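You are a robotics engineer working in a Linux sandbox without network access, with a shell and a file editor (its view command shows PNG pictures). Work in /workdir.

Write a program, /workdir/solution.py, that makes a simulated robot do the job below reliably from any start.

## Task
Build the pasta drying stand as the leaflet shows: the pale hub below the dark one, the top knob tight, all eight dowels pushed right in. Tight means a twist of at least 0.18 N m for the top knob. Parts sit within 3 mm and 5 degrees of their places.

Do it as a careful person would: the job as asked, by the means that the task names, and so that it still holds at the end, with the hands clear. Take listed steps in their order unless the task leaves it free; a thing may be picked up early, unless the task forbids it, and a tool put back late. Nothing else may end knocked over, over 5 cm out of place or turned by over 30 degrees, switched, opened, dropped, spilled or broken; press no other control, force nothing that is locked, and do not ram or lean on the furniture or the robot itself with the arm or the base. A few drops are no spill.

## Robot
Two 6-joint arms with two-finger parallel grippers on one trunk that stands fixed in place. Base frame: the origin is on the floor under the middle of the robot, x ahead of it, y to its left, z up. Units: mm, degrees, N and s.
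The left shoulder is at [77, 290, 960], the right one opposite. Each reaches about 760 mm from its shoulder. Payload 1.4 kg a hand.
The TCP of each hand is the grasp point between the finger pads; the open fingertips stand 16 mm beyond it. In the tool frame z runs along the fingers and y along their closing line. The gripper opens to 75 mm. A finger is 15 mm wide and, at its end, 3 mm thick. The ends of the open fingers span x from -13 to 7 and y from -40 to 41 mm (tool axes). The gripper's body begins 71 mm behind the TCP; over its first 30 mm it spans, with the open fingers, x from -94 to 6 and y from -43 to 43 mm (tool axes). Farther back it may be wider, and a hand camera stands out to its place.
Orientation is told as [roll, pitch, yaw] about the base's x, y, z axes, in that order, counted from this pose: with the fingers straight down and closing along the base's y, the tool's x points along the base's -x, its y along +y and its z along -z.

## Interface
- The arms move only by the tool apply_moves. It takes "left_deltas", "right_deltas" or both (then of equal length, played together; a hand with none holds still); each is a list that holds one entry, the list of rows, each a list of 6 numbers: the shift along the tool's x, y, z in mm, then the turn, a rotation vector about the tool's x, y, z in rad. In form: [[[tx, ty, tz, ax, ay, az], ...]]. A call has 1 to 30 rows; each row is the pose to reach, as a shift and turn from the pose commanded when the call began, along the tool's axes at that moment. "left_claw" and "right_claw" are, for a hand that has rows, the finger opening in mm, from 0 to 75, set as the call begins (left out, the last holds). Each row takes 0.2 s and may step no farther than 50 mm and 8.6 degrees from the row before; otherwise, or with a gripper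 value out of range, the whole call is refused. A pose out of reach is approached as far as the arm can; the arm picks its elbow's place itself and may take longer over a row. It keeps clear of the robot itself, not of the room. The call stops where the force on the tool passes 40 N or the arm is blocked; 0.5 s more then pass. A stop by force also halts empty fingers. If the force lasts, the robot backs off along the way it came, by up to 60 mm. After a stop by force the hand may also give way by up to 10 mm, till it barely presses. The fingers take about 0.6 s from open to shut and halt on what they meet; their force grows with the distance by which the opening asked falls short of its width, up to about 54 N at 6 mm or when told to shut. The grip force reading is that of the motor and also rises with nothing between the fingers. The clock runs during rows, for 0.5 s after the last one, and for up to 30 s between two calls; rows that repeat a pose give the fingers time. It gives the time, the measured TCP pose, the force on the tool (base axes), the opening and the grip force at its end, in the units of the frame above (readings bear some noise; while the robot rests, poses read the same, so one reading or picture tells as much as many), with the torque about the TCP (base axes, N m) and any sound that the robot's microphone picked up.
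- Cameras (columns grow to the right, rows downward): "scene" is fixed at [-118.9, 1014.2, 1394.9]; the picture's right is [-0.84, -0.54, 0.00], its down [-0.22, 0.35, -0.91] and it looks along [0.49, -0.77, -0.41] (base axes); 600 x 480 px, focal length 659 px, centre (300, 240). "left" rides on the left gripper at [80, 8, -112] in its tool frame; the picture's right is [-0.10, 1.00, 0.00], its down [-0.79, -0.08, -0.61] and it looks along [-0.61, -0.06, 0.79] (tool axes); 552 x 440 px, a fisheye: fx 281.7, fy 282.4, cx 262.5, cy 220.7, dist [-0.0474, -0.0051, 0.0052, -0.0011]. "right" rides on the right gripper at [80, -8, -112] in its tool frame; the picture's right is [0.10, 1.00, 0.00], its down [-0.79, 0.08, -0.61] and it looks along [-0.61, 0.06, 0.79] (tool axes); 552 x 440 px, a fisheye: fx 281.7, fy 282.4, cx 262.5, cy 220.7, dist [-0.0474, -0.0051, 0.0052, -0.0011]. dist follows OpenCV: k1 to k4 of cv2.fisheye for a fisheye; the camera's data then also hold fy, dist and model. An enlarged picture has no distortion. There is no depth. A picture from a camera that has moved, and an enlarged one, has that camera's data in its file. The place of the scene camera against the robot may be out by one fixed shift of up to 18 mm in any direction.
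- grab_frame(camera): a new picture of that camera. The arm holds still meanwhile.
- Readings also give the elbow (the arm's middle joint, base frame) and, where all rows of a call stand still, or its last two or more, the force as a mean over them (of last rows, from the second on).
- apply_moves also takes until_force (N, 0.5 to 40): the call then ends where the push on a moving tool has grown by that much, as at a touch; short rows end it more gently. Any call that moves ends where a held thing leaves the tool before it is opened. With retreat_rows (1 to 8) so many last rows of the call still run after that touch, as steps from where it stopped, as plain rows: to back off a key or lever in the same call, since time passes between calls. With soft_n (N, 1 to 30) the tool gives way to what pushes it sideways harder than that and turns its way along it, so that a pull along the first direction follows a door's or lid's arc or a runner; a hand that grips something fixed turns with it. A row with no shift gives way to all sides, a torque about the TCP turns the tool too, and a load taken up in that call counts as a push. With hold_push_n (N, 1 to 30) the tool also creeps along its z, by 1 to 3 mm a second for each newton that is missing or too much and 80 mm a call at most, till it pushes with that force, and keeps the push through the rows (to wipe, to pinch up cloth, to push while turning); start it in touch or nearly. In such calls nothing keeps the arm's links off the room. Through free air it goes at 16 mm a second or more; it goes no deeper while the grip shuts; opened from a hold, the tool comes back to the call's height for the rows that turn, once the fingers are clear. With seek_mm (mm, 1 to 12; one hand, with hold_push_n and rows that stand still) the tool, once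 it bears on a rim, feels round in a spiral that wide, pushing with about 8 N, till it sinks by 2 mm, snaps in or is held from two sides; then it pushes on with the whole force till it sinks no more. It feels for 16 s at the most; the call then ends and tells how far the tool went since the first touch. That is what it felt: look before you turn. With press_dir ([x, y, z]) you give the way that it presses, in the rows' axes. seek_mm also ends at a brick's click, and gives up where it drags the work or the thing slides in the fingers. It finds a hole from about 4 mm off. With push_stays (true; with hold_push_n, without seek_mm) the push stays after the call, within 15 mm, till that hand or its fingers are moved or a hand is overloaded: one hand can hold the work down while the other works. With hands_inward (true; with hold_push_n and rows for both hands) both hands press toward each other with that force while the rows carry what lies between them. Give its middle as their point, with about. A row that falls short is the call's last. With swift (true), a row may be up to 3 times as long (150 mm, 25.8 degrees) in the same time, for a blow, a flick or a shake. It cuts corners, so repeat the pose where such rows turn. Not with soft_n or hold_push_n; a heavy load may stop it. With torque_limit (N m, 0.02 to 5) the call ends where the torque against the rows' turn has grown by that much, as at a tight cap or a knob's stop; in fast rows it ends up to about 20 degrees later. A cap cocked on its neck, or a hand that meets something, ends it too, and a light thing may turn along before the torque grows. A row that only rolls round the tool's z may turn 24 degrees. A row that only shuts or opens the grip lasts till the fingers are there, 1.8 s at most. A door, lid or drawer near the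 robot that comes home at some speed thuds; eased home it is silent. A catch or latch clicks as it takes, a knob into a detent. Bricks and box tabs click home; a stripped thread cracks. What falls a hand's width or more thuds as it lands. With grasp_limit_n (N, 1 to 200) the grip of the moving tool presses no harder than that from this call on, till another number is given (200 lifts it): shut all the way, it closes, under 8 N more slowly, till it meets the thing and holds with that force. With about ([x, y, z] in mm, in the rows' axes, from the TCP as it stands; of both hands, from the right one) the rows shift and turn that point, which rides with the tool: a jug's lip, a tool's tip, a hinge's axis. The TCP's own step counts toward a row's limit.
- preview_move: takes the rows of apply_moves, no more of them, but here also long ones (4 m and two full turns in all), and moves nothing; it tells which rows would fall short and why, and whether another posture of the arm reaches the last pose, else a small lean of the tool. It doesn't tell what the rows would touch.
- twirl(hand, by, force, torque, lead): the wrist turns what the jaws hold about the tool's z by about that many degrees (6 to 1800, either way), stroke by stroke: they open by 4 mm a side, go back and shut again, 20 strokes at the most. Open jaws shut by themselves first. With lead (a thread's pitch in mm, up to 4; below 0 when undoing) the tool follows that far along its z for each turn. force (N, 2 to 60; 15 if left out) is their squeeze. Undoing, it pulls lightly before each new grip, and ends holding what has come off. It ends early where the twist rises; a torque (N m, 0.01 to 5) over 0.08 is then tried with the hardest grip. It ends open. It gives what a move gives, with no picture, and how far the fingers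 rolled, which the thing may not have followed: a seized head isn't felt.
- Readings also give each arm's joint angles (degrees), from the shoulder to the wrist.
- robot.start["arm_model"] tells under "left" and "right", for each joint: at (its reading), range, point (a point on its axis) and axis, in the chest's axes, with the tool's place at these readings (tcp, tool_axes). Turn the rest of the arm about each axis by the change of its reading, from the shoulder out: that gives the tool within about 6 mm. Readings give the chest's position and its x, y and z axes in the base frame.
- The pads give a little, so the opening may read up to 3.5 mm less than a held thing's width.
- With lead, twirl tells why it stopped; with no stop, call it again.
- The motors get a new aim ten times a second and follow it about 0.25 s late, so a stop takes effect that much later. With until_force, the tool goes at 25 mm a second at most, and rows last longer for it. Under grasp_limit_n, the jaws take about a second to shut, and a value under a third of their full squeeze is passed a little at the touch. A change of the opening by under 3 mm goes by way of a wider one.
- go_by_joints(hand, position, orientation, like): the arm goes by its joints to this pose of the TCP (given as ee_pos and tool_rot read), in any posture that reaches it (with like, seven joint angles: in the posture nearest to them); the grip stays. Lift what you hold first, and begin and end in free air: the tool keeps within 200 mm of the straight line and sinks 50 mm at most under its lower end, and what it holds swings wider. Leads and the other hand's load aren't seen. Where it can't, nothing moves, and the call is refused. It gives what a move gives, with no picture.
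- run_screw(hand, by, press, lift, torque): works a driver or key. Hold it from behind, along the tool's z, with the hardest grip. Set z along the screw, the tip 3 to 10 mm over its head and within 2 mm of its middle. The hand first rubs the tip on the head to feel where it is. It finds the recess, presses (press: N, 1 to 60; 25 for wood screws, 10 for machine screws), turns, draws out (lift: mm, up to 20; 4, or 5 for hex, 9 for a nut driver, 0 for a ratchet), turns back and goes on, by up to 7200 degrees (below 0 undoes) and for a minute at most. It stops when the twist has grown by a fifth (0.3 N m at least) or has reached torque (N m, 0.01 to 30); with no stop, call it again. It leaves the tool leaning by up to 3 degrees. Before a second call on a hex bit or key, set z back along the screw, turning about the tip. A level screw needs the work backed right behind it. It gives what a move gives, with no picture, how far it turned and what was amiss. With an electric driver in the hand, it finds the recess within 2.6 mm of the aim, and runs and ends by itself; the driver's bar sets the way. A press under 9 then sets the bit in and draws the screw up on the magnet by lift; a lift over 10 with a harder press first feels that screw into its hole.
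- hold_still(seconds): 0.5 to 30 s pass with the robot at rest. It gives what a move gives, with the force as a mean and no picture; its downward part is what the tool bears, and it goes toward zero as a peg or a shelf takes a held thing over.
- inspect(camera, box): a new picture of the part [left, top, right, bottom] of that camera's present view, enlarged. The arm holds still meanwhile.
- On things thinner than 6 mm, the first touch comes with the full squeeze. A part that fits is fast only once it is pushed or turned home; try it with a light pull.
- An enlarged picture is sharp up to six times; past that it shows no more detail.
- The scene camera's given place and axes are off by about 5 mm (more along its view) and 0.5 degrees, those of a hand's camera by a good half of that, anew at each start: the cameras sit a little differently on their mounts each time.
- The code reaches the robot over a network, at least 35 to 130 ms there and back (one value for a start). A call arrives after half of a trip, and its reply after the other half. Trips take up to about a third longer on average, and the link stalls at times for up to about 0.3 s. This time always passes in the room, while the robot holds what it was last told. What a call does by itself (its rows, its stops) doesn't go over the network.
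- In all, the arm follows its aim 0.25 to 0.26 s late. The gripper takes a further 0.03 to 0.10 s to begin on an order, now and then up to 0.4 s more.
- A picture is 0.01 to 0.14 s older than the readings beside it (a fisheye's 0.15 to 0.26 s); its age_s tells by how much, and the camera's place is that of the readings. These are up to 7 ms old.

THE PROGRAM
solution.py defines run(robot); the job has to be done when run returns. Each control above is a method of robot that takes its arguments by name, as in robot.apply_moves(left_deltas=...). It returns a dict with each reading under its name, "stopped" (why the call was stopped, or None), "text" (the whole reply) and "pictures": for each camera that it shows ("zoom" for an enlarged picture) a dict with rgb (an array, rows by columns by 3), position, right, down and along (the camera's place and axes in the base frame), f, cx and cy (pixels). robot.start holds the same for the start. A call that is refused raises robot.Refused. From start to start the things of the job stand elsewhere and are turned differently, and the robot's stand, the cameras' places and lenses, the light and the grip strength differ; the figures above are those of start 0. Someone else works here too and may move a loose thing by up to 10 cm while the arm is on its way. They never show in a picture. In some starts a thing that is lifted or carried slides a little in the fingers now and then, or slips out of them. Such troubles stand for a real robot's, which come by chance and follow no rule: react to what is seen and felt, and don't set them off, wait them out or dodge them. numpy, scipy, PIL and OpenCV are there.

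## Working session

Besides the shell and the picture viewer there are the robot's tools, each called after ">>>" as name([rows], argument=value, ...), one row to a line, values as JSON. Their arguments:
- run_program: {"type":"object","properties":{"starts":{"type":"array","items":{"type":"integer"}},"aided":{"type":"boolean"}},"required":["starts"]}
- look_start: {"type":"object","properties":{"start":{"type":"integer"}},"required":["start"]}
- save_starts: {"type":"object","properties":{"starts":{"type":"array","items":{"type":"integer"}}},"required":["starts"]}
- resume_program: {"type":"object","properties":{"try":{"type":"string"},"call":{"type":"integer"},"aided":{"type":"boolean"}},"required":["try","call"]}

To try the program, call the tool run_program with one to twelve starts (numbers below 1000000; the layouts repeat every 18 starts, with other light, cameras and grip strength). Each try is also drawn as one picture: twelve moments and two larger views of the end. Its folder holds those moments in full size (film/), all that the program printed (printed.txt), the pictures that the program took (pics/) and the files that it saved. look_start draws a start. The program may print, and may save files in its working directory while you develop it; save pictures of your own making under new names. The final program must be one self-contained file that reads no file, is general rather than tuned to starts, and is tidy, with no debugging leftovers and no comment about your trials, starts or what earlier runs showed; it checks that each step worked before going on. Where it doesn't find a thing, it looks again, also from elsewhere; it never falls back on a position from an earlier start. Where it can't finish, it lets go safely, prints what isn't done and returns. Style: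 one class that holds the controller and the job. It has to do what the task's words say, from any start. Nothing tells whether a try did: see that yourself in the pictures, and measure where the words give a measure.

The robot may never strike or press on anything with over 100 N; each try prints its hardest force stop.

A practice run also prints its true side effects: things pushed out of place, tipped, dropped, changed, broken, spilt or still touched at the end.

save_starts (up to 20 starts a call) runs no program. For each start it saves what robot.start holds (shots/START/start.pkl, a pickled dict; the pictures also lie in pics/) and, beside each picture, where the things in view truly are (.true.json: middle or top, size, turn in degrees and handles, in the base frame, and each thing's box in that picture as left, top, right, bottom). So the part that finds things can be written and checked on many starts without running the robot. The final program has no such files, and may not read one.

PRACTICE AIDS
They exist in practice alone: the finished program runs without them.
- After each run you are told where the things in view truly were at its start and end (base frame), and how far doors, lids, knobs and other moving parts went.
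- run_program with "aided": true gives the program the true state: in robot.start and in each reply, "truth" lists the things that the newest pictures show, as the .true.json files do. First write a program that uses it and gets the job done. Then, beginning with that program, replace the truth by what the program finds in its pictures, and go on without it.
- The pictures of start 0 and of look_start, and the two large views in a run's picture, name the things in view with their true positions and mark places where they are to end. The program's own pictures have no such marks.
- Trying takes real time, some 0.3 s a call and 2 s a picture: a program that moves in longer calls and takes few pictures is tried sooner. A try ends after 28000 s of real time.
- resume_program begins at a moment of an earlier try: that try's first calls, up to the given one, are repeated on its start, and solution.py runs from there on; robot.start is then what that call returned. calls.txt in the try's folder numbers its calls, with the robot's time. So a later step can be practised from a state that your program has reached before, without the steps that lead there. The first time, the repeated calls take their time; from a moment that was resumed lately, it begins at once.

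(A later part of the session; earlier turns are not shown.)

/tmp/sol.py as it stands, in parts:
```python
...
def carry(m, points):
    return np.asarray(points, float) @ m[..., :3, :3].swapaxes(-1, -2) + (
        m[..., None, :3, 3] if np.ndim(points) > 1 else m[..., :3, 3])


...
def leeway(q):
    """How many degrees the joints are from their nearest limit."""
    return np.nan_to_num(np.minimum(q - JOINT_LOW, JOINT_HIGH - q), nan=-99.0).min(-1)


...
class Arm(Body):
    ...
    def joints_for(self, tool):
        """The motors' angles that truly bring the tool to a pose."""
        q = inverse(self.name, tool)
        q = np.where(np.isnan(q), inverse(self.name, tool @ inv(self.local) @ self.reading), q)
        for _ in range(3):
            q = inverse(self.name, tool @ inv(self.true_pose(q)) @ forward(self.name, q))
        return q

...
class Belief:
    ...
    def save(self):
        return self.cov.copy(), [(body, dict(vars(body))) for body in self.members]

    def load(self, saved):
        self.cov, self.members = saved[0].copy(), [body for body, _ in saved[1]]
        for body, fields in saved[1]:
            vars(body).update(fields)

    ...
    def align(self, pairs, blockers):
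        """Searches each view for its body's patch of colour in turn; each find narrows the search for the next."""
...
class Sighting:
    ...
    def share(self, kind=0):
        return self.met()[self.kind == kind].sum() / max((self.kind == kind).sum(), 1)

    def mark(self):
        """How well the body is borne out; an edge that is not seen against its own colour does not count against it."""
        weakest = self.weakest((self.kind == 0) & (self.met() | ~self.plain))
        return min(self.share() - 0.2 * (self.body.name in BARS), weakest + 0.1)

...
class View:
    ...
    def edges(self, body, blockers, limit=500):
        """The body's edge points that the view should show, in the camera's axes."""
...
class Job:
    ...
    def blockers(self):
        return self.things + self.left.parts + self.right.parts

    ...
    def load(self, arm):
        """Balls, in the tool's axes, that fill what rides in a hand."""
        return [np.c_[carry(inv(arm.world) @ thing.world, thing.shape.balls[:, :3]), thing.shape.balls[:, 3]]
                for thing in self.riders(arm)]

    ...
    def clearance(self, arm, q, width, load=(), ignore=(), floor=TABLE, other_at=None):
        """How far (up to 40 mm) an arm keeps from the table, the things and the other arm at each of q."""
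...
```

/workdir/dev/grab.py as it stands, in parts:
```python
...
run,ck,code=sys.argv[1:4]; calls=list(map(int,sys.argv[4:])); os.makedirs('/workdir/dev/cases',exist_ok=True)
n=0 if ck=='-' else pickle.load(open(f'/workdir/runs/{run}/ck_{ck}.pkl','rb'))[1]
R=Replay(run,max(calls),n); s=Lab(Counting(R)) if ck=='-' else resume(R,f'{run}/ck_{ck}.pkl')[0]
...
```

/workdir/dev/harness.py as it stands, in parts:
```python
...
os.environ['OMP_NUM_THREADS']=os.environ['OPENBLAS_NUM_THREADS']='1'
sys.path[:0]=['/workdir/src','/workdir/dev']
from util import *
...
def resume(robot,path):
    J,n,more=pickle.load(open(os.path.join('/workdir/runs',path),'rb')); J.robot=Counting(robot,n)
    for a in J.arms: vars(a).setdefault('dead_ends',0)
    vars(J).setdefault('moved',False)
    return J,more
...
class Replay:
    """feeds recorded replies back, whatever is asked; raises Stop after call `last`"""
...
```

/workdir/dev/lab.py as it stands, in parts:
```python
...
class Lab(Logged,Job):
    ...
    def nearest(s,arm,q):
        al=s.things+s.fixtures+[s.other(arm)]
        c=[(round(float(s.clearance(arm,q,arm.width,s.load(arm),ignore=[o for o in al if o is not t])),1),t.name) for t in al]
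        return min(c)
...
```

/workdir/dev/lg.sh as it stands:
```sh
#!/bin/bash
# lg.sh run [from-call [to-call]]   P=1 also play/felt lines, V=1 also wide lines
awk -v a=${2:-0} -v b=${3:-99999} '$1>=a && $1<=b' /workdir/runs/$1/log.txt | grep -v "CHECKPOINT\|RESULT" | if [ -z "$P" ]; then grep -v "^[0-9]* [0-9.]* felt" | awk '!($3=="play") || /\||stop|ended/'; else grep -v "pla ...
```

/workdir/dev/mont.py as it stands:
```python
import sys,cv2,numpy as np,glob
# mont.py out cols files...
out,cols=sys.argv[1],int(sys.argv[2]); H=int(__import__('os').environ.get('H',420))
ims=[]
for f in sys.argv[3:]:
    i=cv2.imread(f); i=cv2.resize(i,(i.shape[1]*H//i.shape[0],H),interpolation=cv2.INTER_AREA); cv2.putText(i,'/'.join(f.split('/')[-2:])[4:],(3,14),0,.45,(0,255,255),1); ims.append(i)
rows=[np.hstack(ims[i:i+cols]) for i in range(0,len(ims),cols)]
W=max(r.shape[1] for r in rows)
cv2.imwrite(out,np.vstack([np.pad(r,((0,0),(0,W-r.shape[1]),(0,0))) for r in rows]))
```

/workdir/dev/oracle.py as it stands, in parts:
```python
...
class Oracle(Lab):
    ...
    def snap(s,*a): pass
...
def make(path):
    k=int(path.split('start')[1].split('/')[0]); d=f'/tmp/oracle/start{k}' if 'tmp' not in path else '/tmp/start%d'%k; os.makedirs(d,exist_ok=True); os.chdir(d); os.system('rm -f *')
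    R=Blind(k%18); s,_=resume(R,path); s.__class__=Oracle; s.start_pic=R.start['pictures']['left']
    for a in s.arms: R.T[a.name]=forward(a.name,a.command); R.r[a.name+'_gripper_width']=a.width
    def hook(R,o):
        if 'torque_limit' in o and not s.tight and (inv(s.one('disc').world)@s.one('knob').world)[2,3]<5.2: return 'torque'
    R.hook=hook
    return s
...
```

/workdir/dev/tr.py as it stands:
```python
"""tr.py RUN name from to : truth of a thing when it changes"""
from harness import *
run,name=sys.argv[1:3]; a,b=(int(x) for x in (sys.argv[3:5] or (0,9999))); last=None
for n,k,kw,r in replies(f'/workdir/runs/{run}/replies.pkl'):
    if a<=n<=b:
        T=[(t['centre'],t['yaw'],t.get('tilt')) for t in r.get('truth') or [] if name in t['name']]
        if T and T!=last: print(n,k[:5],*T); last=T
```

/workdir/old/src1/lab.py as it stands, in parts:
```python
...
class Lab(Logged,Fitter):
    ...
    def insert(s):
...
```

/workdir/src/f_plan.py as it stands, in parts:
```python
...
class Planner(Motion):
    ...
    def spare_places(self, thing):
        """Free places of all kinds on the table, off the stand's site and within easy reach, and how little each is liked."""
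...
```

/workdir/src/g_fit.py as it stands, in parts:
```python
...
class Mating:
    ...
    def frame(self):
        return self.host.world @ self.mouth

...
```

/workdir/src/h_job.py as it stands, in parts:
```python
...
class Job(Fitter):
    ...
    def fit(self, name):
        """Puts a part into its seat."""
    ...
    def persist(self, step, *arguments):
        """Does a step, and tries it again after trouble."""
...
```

View /workdir/v/a.jpg

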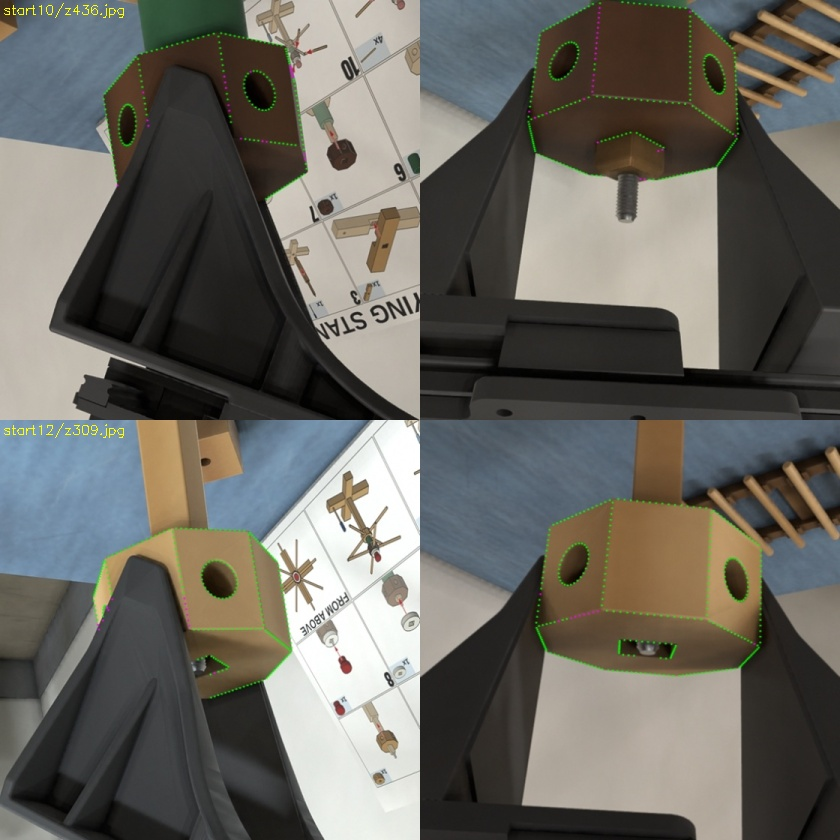

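```bash
cd /workdir && cat > dev/rp.py <<'E'
"""replay(run, checkpoint, last call, step...) -> the job as it stood at that call"""
from lab import *
import h_job
def replay(run,ck,last,step):
    n=pickle.load(open(f'/workdir/runs/{run}/ck_{ck}.pkl','rb'))[1]
    s,_=resume(Replay(run,last,n),f'{run}/ck_{ck}.pkl'); s.pulls=()
    try: step(s)
    except Stop: pass
    return s
def marks(s,views,bodies):
    saved=s.belief.save(); pairs=[(v,b) for v in views for b in bodies if (v.edges(b,s.blockers(),100)[4]==0).sum()>8]
    s.belief.align(pairs,s.blockers()); s.sightings=s.belief.fit(pairs,s.blockers(),(5,3.5,2.2,1.4,1))
    for g in s.sightings: print(g.view.camera.parent.name,g.body.name,g.count,'share %.2f mark %.2f'%(g.share(),g.mark()))
    s.snap(views,'m'); s.belief.load(saved)
E
cat > /tmp/t.py <<'E'
import sys; sys.path.insert(0,'/workdir/dev')
from rp import *
def go(run,ck,n,name):
    def track(s,views,bodies):
        if s.robot.n==n: marks(s,views,bodies); print([(b.name,[int((v.edges(b,s.blockers())[4]==0).sum()) for v in views]) for b in bodies]); os.system(f'cp z{n}m.jpg /workdir/v/m{n}.jpg'); raise Stop
        return Job.track(s,views,bodies)
    Lab.track=track
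    replay(run,ck,n,lambda s:s.persist(s.fit,name))
go('035_start10','07',436,'dark'); go('035_start12','05',309,'pale')
E
python3 /tmp/t.py;  H=420 python3 dev/mont.py v/a.jpg 1 v/m436.jpg v/m309.jpg
```

```text
left dark 210 share 0.91 mark 0.91
right dark 296 share 0.97 mark 0.97
right post 89 share 0.24 mark 0.24
[('dark', [111, 143]), ('post', [0, 58]), ('foot', [0, 0]), ('spacer', [17, 3]), ('rod', [0, 0]), ('cross', [0, 0]), ('pale', [5, 3])]
Trouble: the pale lies otherwise than it did
left pale 245 share 0.98 mark 0.98
left post 59 share 0.85 mark 0.32
right pale 325 share 0.99 mark 0.99
right post 59 share 0.67 mark 0.20
[('pale', [115, 156]), ('post', [39, 44]), ('foot', [0, 0]), ('rod', [0, 0]), ('cross', [0, 0])]
```

View /workdir/v/a.jpg

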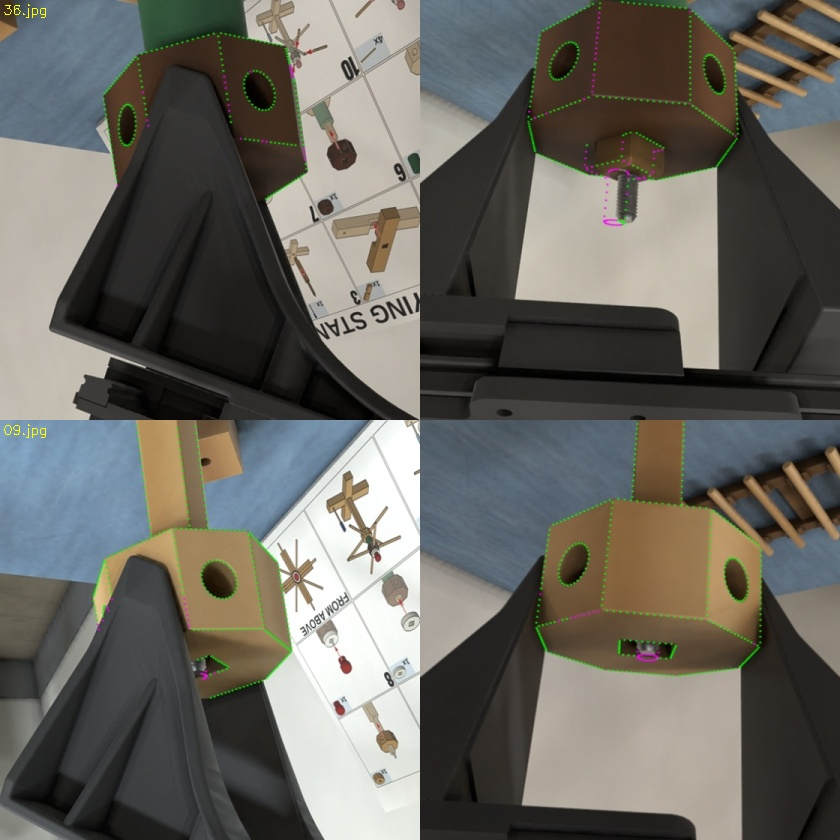

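```bash
cd /workdir && grep -a "out of reach," runs/035_start12/log.txt | sed 's/.*play//; s/  */ /g; s/out of reach, approached as far as the arm can//' | cut -c1-230; P=1 dev/lg.sh 035_start12 490 500 | cut -c1-150; P=1 dev/lg.sh 035_start12 563 670 | grep -v " look \| play " | cut -c1-110
```

```text
 l 9 F [-3. 3. -3.] w 8.5 at [323.1 46.9 952.8] | left hand : row 3 (row 3: the arm would meet the other arm; short by 9.0 mm and 1.0 degrees)
 l 9 F [-3. 5. -1.] w 8.6 at [330.5 62. 951.1] | left hand : row 1 (row 1: the arm would meet the other arm; short by 6.0 mm and 1.0 degrees)
 l 9 F [-6. 7. -1.] w 8.6 at [331.6 60.8 951.4] | left hand : row 3 (row 3: the arm would meet the other arm; short by 4.0 mm and 0.0 degrees)
 l 9 F [-6. 8. -2.] w 8.6 at [326.4 65. 950.3] | left hand : row 3 (row 3: the arm would meet the other arm; short by 4.0 mm and 0.0 degrees)
 l 9 F [-2. 4. -1.] w 8.6 at [313.9 69.1 952. ] | left hand : row 3 (row 3: the arm would meet the other arm; short by 3.0 mm and 0.0 degrees)
490 play r 1 {'right_claw': 0.0} F [-1. -1. 0.] w 46.4 at [534.2 -61.1 761.7] 
491 play r 5 F [1. 0. -2.] w 46.4 at [534.8 -60.8 804.1] 
494 look r:dis97
494 held error [-0.8 0.2 -2.5 0.4 -0.1 0.1]
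495 play r 23 F [-0. 0. 1.] w 0.0 at [570.7 -55.3 887.3] in row 5 (right hand): the held thing left the tool
495 TROUBLE stopped in row 5 (right hand): the held thing left the tool; the commanded pose is now the measured one < fit present travel travel try_tr
496 play r 2 F [3. 1. 1.] w 0.0 at [567.8 -56.1 882.3] 
497 play r 2 {'right_claw': 26.0} F [-5. -2. -0.] w 26.0 at [564.4 -57.5 877.3] 
498 play r 4 F [2. 1. -0.] w 26.0 at [545.5 -73.9 899.4] 
500 play r 7 {'right_claw': 75.0} F [3. 2. -1.] w 74.7 at [505.9 -85.8 982.2] 
563 SEEN [-0.1 0.0 -9.0 0.2 0.0 0.1] foot [394.3 -24.6]
563 DONE fit disc cpu 104 22:40
563 plan knob right 0.9
574 pick error knob [-1.8 0.2 -0.0 0.7 -0.0 0.2]
579 held error [-1.4 0.3 0.4 0.5 0.3 -0.0]
585 SEEN [-0. -2.7 36.6 -0.0 -1.1 -1.4] foot [393.7 -24.4]
589 SEEN [-0.6 -0.4 7.8 0.1 0.2 2.2] foot [393.4 -24.4]
595 SEEN [1.1 1.9 4.2 0.4 0.3 3.5] foot [393.4 -24.4]
599 SEEN [0.1 -1.2 3.7 0.3 0.7 3.9] foot [393.4 -24.3]
604 SEEN [0.7 -0.3 3.8 0.5 0.7 2.5] foot [393.4 -24.3]
605 felt [-2.1 0.2 -2.2 0.2 0.5 0.0]
610 SEEN [-1.2 0.4 -1.5 -0.0 -0.1 -40.6] foot [393.3 -24.7]
611 felt [-1.5 -0.7 12.7 0.0 1.2 -0.8]
615 SEEN [14.7 -0.8 11.9 -0.0 -0.7 0.3] foot [386.2 -34.4]
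619 SEEN [-0.0 0.5 8.6 -0.0 -0.1 2.7] foot [385.7 -34.4]
624 SEEN [-0.7 -1.5 5.2 0.0 -0.1 2.4] foot [385.4 -34.3]
629 SEEN [0.1 1.1 4.0 -0.1 -0.3 0.9] foot [385.3 -34.3]
635 SEEN [-0.4 -0.2 4.1 -0.1 -0.2 2.8] foot [385.2 -34.3]
636 felt [-1.8 -0.2 -2.1 0.0 0.4 0.0]
641 SEEN [-1.8 1.1 -1.7 0.2 -0.4 -42.2] foot [384.4 -34.5]
642 felt [-1.0 1.4 19.1 0.0 0.2 -0.2]
646 SEEN [1.6 1.8 18.5 0.3 0.3 -3.1] foot [384.7 -35.9]
650 SEEN [-1.0 0.1 8.3 -0.0 0.2 1.1] foot [384.8 -35.6]
655 SEEN [0.9 -0.4 3.5 0.2 -0.0 0.9] foot [384.8 -35.4]
656 felt [-1.5 -0.2 -2.3 -0.0 0.3 0.]
661 SEEN [-0.4 0.3 -8.0 0.6 -0.0 -43.0] foot [384.2 -35.3]
663 DONE fit knob cpu 121 22:42
668 stand searched [290. 291. 274. 275. 295. 293. 289. 289.] [384.8 -34.6]
668 TROUBLE the stand has moved < tighten hold_foot
```

```bash
cd /workdir && python3 dev/tr.py 035_start12 "cover" 600 665 | tr '\n' ';'; echo; python3 dev/tr.py 035_start12 "drilled" 600 665 | tr '\n' ';'; echo; P=1 dev/lg.sh 035_start12 604 615 | cut -c1-150; H=330 python3 dev/mont.py v/a.jpg 2 runs/035_start12/z604.jpg runs/035_start12/z610.jpg runs/035_start12/z641.jpg runs/035_start12/z661.jpg; for r in 034_start4 034_start8 035_start10 035_start11 035_start15; do a=$(grep -a "plan knob" runs/$r/log.txt | head -1 | cut -d' ' -f1); P=1 dev/lg.sh $r $a $((a+42)) | grep "SEEN\|felt" | tail -3 | cut -c1-45 | tr '\n' ' '; echo; done
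```

```text
600 apply ([393.0, -24.0, 1031.0], -128.0, 0);606 apply ([395.0, -24.0, 1031.0], -128.0, 0);609 inspe ([393.0, -24.0, 1031.0], -128.0, 0);610 inspe ([393.0, -25.0, 1031.0], -128.0, 0);611 apply ([385.0, -33.0, 1031.0], -96.0, 0);612 hold_ ([384.0, -34.0, 1031.0], -96.0, 0);636 apply ([385.0, -33.0, 1031.0], -96.0, 0);637 apply ([387.0, -34.0, 1031.0], -96.0, 0);642 apply ([384.0, -34.0, 1031.0], -96.0, 0);656 apply ([385.0, -34.0, 1031.0], -96.0, 0);657 apply ([385.0, -33.0, 1031.0], -98.0, 0);663 apply ([385.0, -34.0, 1031.0], -98.0, 0);
600 apply ([393.0, -24.0, 755.0], 142.0, 0);611 apply ([385.0, -34.0, 755.0], 174.0, 0);
604 look l:kno92 l:spa94 l:dar85 l:pal100 l:dis98 r:kno70 r:dar97 r:pal100 r:dis100
604 SEEN [0.7 -0.3 3.8 0.5 0.7 2.5] foot [393.4 -24.3]
605 play r 9 F [-0. -1. 0.] w 32.1 at [390.1 -27.1 1075.7] 
605 felt [-2.1 0.2 -2.2 0.2 0.5 0.0]
606 play r 11 F [-1. -1. 1.] w 32.1 at [391.7 -23.1 1075.6] 
610 look l:kno92 l:spa94 l:dar85 l:pal91 l:dis99 r:kno71 r:dar94 r:dis94
610 SEEN [-1.2 0.4 -1.5 -0.0 -0.1 -40.6] foot [393.3 -24.7]
611 play r 10 F [0. 1. -2.] w 32.1 at [394.3 -26. 1090.5] 
611 felt [-1.5 -0.7 12.7 0.0 1.2 -0.8]
615 look l:kno95 l:pos70 l:spa85 l:dis99 r:kno70 r:pos67 r:dis100 MISSED dark pale
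615 SEEN [14.7 -0.8 11.9 -0.0 -0.7 0.3] foot [386.2 -34.4]
601 SEEN [0.2 0.2 5.3 -0.2 0.0 0.4] foot [332 602 felt [-3.1 -0.6 -7.9 -0.0 1.5 -0.3] 605 felt [-0.2 2.4 19.6 0.8 0.0 23.4] 
532 SEEN [0.5 -0.6 2.6 0.1 0.2 0.3] foot [382 533 felt [-1.3 0.2 -2.4 -0.1 0.3 0.1] 536 felt [-5.6 0.8 19.8 0.2 0.2 15.7] 
617 SEEN [0.5 0.8 4.0 -0.0 0.1 0.5] foot [341 618 felt [-1.7 0.9 -7.7 0.9 0.8 0.0] 623 SEEN [0.0 0.1 -7.8 -0.0 -0.1 -40.9] foot  
549 SEEN [0.0 -0.8 5.0 -0.0 0.5 1.4] foot [38 550 felt [-3.9 0.9 -8.3 0.5 1.3 -0.0] 555 SEEN [0.1 0.4 -7.8 0.0 -0.0 -40.3] foot [ 
552 SEEN [-0.3 0.2 4.3 0.2 0.2 1.6] foot [382 553 felt [-1.4 1.3 -1.7 0.2 0.2 0.0] 558 SEEN [-0.6 0.5 -7.5 0.2 0.1 -41.1] foot [ 
```

View /workdir/v/a.jpg

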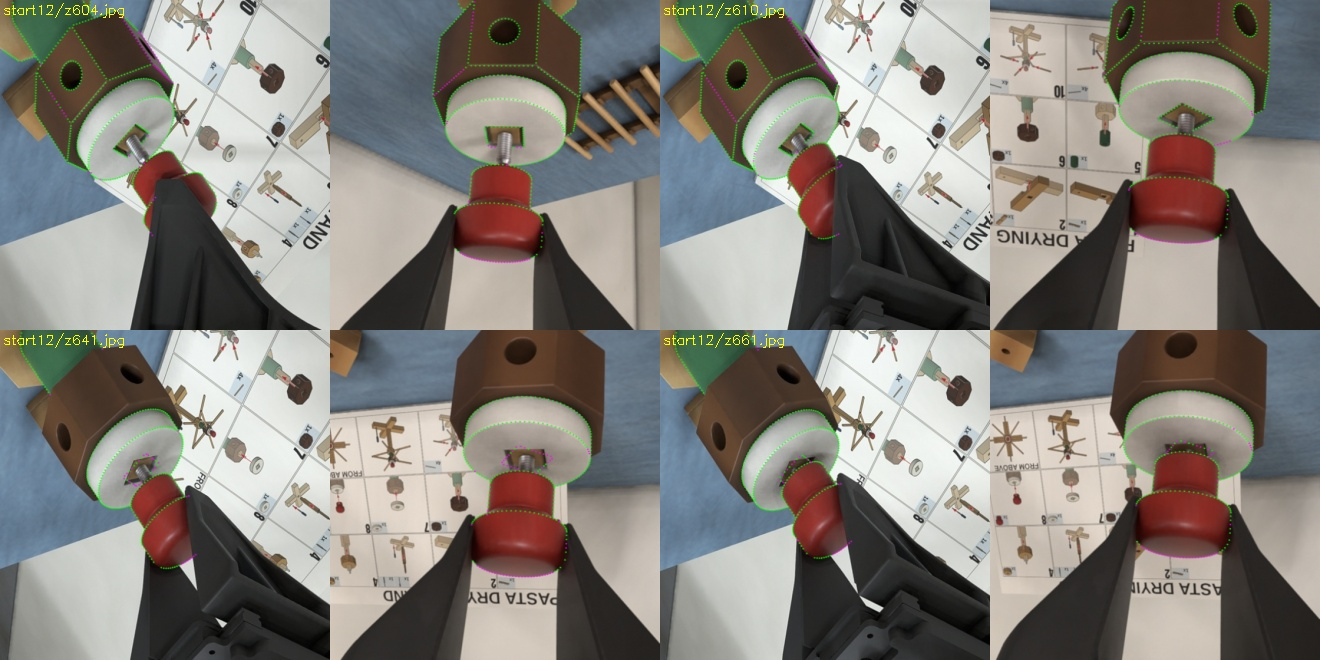

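```bash
cd /workdir && cat > /tmp/t.py <<'E'
import sys; sys.path.insert(0,'/workdir/dev')
from oracle import *
s=make('035_start15/ck_trouble1521.pkl'); arm=s.left; d=arm.held
print(np.round(d.world,2)); P,l=s.spare_places(d); print(len(P),np.round(P[:,:3,3])[:96:12])
tools=P@inv(d.local); q=arm.joints_for(tools); print('leeway',np.round(leeway(q)))
ok=leeway(q)>2; print([s.nearest(arm,x) for x in q[ok][:12]]); print(carry(tools,FINGERTIPS*[1,14,1])[...,2].min(-1).round()[ok])
print(s.clearance(arm,q[ok],24,ignore=(d,s.right),floor=TABLE-8).round())
s=make('035_start12/ck_trouble818.pkl')
for n in (818,953,990,1067,1203):
    s=make(f'035_start12/ck_trouble{n}.pkl'); m=s.mating
    print(n,s.clearance(s.left,s.left.joints,10,ignore=s.things).round(1),'cmd',s.clearance(s.left,s.left.command,10,ignore=s.things,other_at=s.right.command).round(1),np.degrees(np.arctan2(*m.frame[1::-1,2])).round(),m.frame[:3,3].round(),inv(m.thing.local)[:3,3].round())
E
python3 /tmp/t.py
```

```text
[[  -0.38    0.13    0.92  277.36]
 [  -0.86    0.31   -0.4   -72.93]
 [  -0.34   -0.94   -0.   1019.78]
 [   0.      0.      0.      1.  ]]
96 [[ 430. -400.  757.]
 [ 430. -340.  757.]
 [ 430. -400.  757.]
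 [ 430. -340.  757.]
 [ 430. -400.  745.]
 [ 430. -340.  745.]
 [ 430. -400.  745.]
 [ 430. -340.  745.]]
leeway [-99.  34. -34.   5.  22.  26. -34. -17. -99. -99. -21. -41. -99. -99. -15. -36. -99. -99.  -3. -22. -99. -99. -99.  -6. -99. -99. -99. -99. -99. -99. -99. -99. -99. -99. -99. -99. -99. -99. -27.
 -99. -99. -99.  13. -99. -99.  23.  11. -19. -99.  33. -35.   5.  22.  26. -36. -18. -99. -99. -22. -42. -99. -99. -15. -37. -99. -99.  -3. -22. -99. -99. -99.  -6. -99. -99. -99. -99. -99. -99.
 -99. -99. -99. -99. -99. -99. -99. -99. -99. -99. -99. -99.  13. -99. -99.  23.  11. -20.]
[(-33.7, 'dowel'), (-12.9, 'block'), (-16.2, 'cross'), (-32.2, 'post'), (-16.5, 'block'), (-12.9, 'block'), (-12.9, 'block'), (-32.2, 'dowel'), (-24.9, 'block'), (-28.2, 'cross'), (-32.3, 'post'), (-28.5, 'block')]
[740. 740. 740. 740. 740. 740. 740. 728. 728. 728. 728. 728. 728. 728.]
[-34. -13. -16. -32. -16. -13. -13. -32. -25. -28. -32. -28. -25. -25.]
818 21.6 cmd 16.8 127.0 [370. -15. 945.] [-7.  0. 16.]
953 22.0 cmd 19.2 120.0 [370.  -6. 945.] [-6.  0. 16.]
990 19.7 cmd 18.1 120.0 [370.  -7. 945.] [-6.  0. 16.]
1067 24.4 cmd 22.7 120.0 [366.  -3. 945.] [-6.  0. 16.]
1203 20.9 cmd 19.8 122.0 [355.   4. 945.] [-6.  0. 16.]
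```

```bash
cd /workdir && for d in runs/011_*; do echo $d $(ls -tr --time-style=+%T -l $d | awk 'NR>1{print $6}' | sed -n '1p;$p') $(ls -tr --time-style=+%T -l $d | awk 'NR>1{print $6}' | sed -n '2p'); done; grep -a -h "left the tool\|slipped" runs/03[2-5]*/log.txt | grep -a TROUBLE | cut -c1-170; grep -a -B12 "TROUBLE.*left the tool" runs/033_start15/log.txt | grep -a "plan\|held error\|play" | sed 's/  */ /g' | cut -c1-140
```

```text
runs/011_start0 00:00:00 15:55:44 00:00:00
runs/011_start1 00:00:00 15:56:12 00:00:00
runs/011_start10 00:00:00 15:56:13 00:00:00
runs/011_start14 00:00:00 15:55:43 00:00:00
runs/011_start15 00:00:00 15:55:42 00:00:00
runs/011_start17 00:00:00 15:55:43 00:00:00
runs/011_start4 00:00:00 15:56:14 00:00:00
runs/011_start6 00:00:00 15:56:10 00:00:00
108 104.3 TROUBLE stopped in row 5 (right hand): the held thing left the tool; the commanded pose is now the measured one
325 384.1 TROUBLE stopped in row 11 (right hand): the held thing left the tool; the commanded pose is now the measured one
495 647.7 TROUBLE stopped in row 5 (right hand): the held thing left the tool; the commanded pose is now the measured one < fit present travel travel try_travel play
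97 92.9 play r 15 {'right_claw': 66.0} F [ 1. -2. 1.] w 65.9 at [ 369.7 -111.9 813.4] 
101 95.8 play r 4 F [-2. -1. 1.] w 65.9 at [ 367.2 -112.7 770.9] 
104 98.3 play r 3 F [ 2. 1. -1.] w 65.9 at [ 366.5 -113.5 760.6] 
105 99.5 play r 3 F [ 1. 0. -0.] w 65.9 at [ 366.6 -113.1 760.5] 
106 100.6 play r 3 F [-1. -0. -0.] w 65.9 at [ 366.3 -111.8 760.3] 
107 102.3 play r 1 {'grasp_limit_n': 200, 'right_claw': 0.0} F [ 0. -1. -0.] w 43.6 at [ 366.8 -112.1 760.4] 
108 104.3 play r 5 F [-0. 0. -0.] w 0.1 at [ 370.6 -108.5 810. ] in row 5 (right hand): the held thing left the tool
315 369.8 play r 6 F [ 4. -2. 1.] w 38.4 at [ 573.9 -336.2 881.6] 
318 372.2 play r 3 F [ 5. -2. 1.] w 38.4 at [ 572.2 -336.4 871.7] 
319 373.2 play r 1 {'grasp_limit_n': 200, 'right_claw': 0.0} F [-3. 0. 1.] w 14.6 at [ 573.1 -336.5 875. ] 
320 375.2 play r 7 F [-2. 1. 0.] w 14.6 at [ 574.9 -336.8 924.5] 
323 376.2 held error [ 0.52 0.26 -2.83 0.42 0.32 0.06]
324 381.5 play r 16 F [7. 4. 4.] w 14.6 at [ 329.8 70.2 1113.4] 
325 384.1 play r 15 F [ 1. 1. -0.] w 0.0 at [ 384.4 45.6 1000. ] in row 11 (right hand): the held thing left the tool | heard: thud, thud
```

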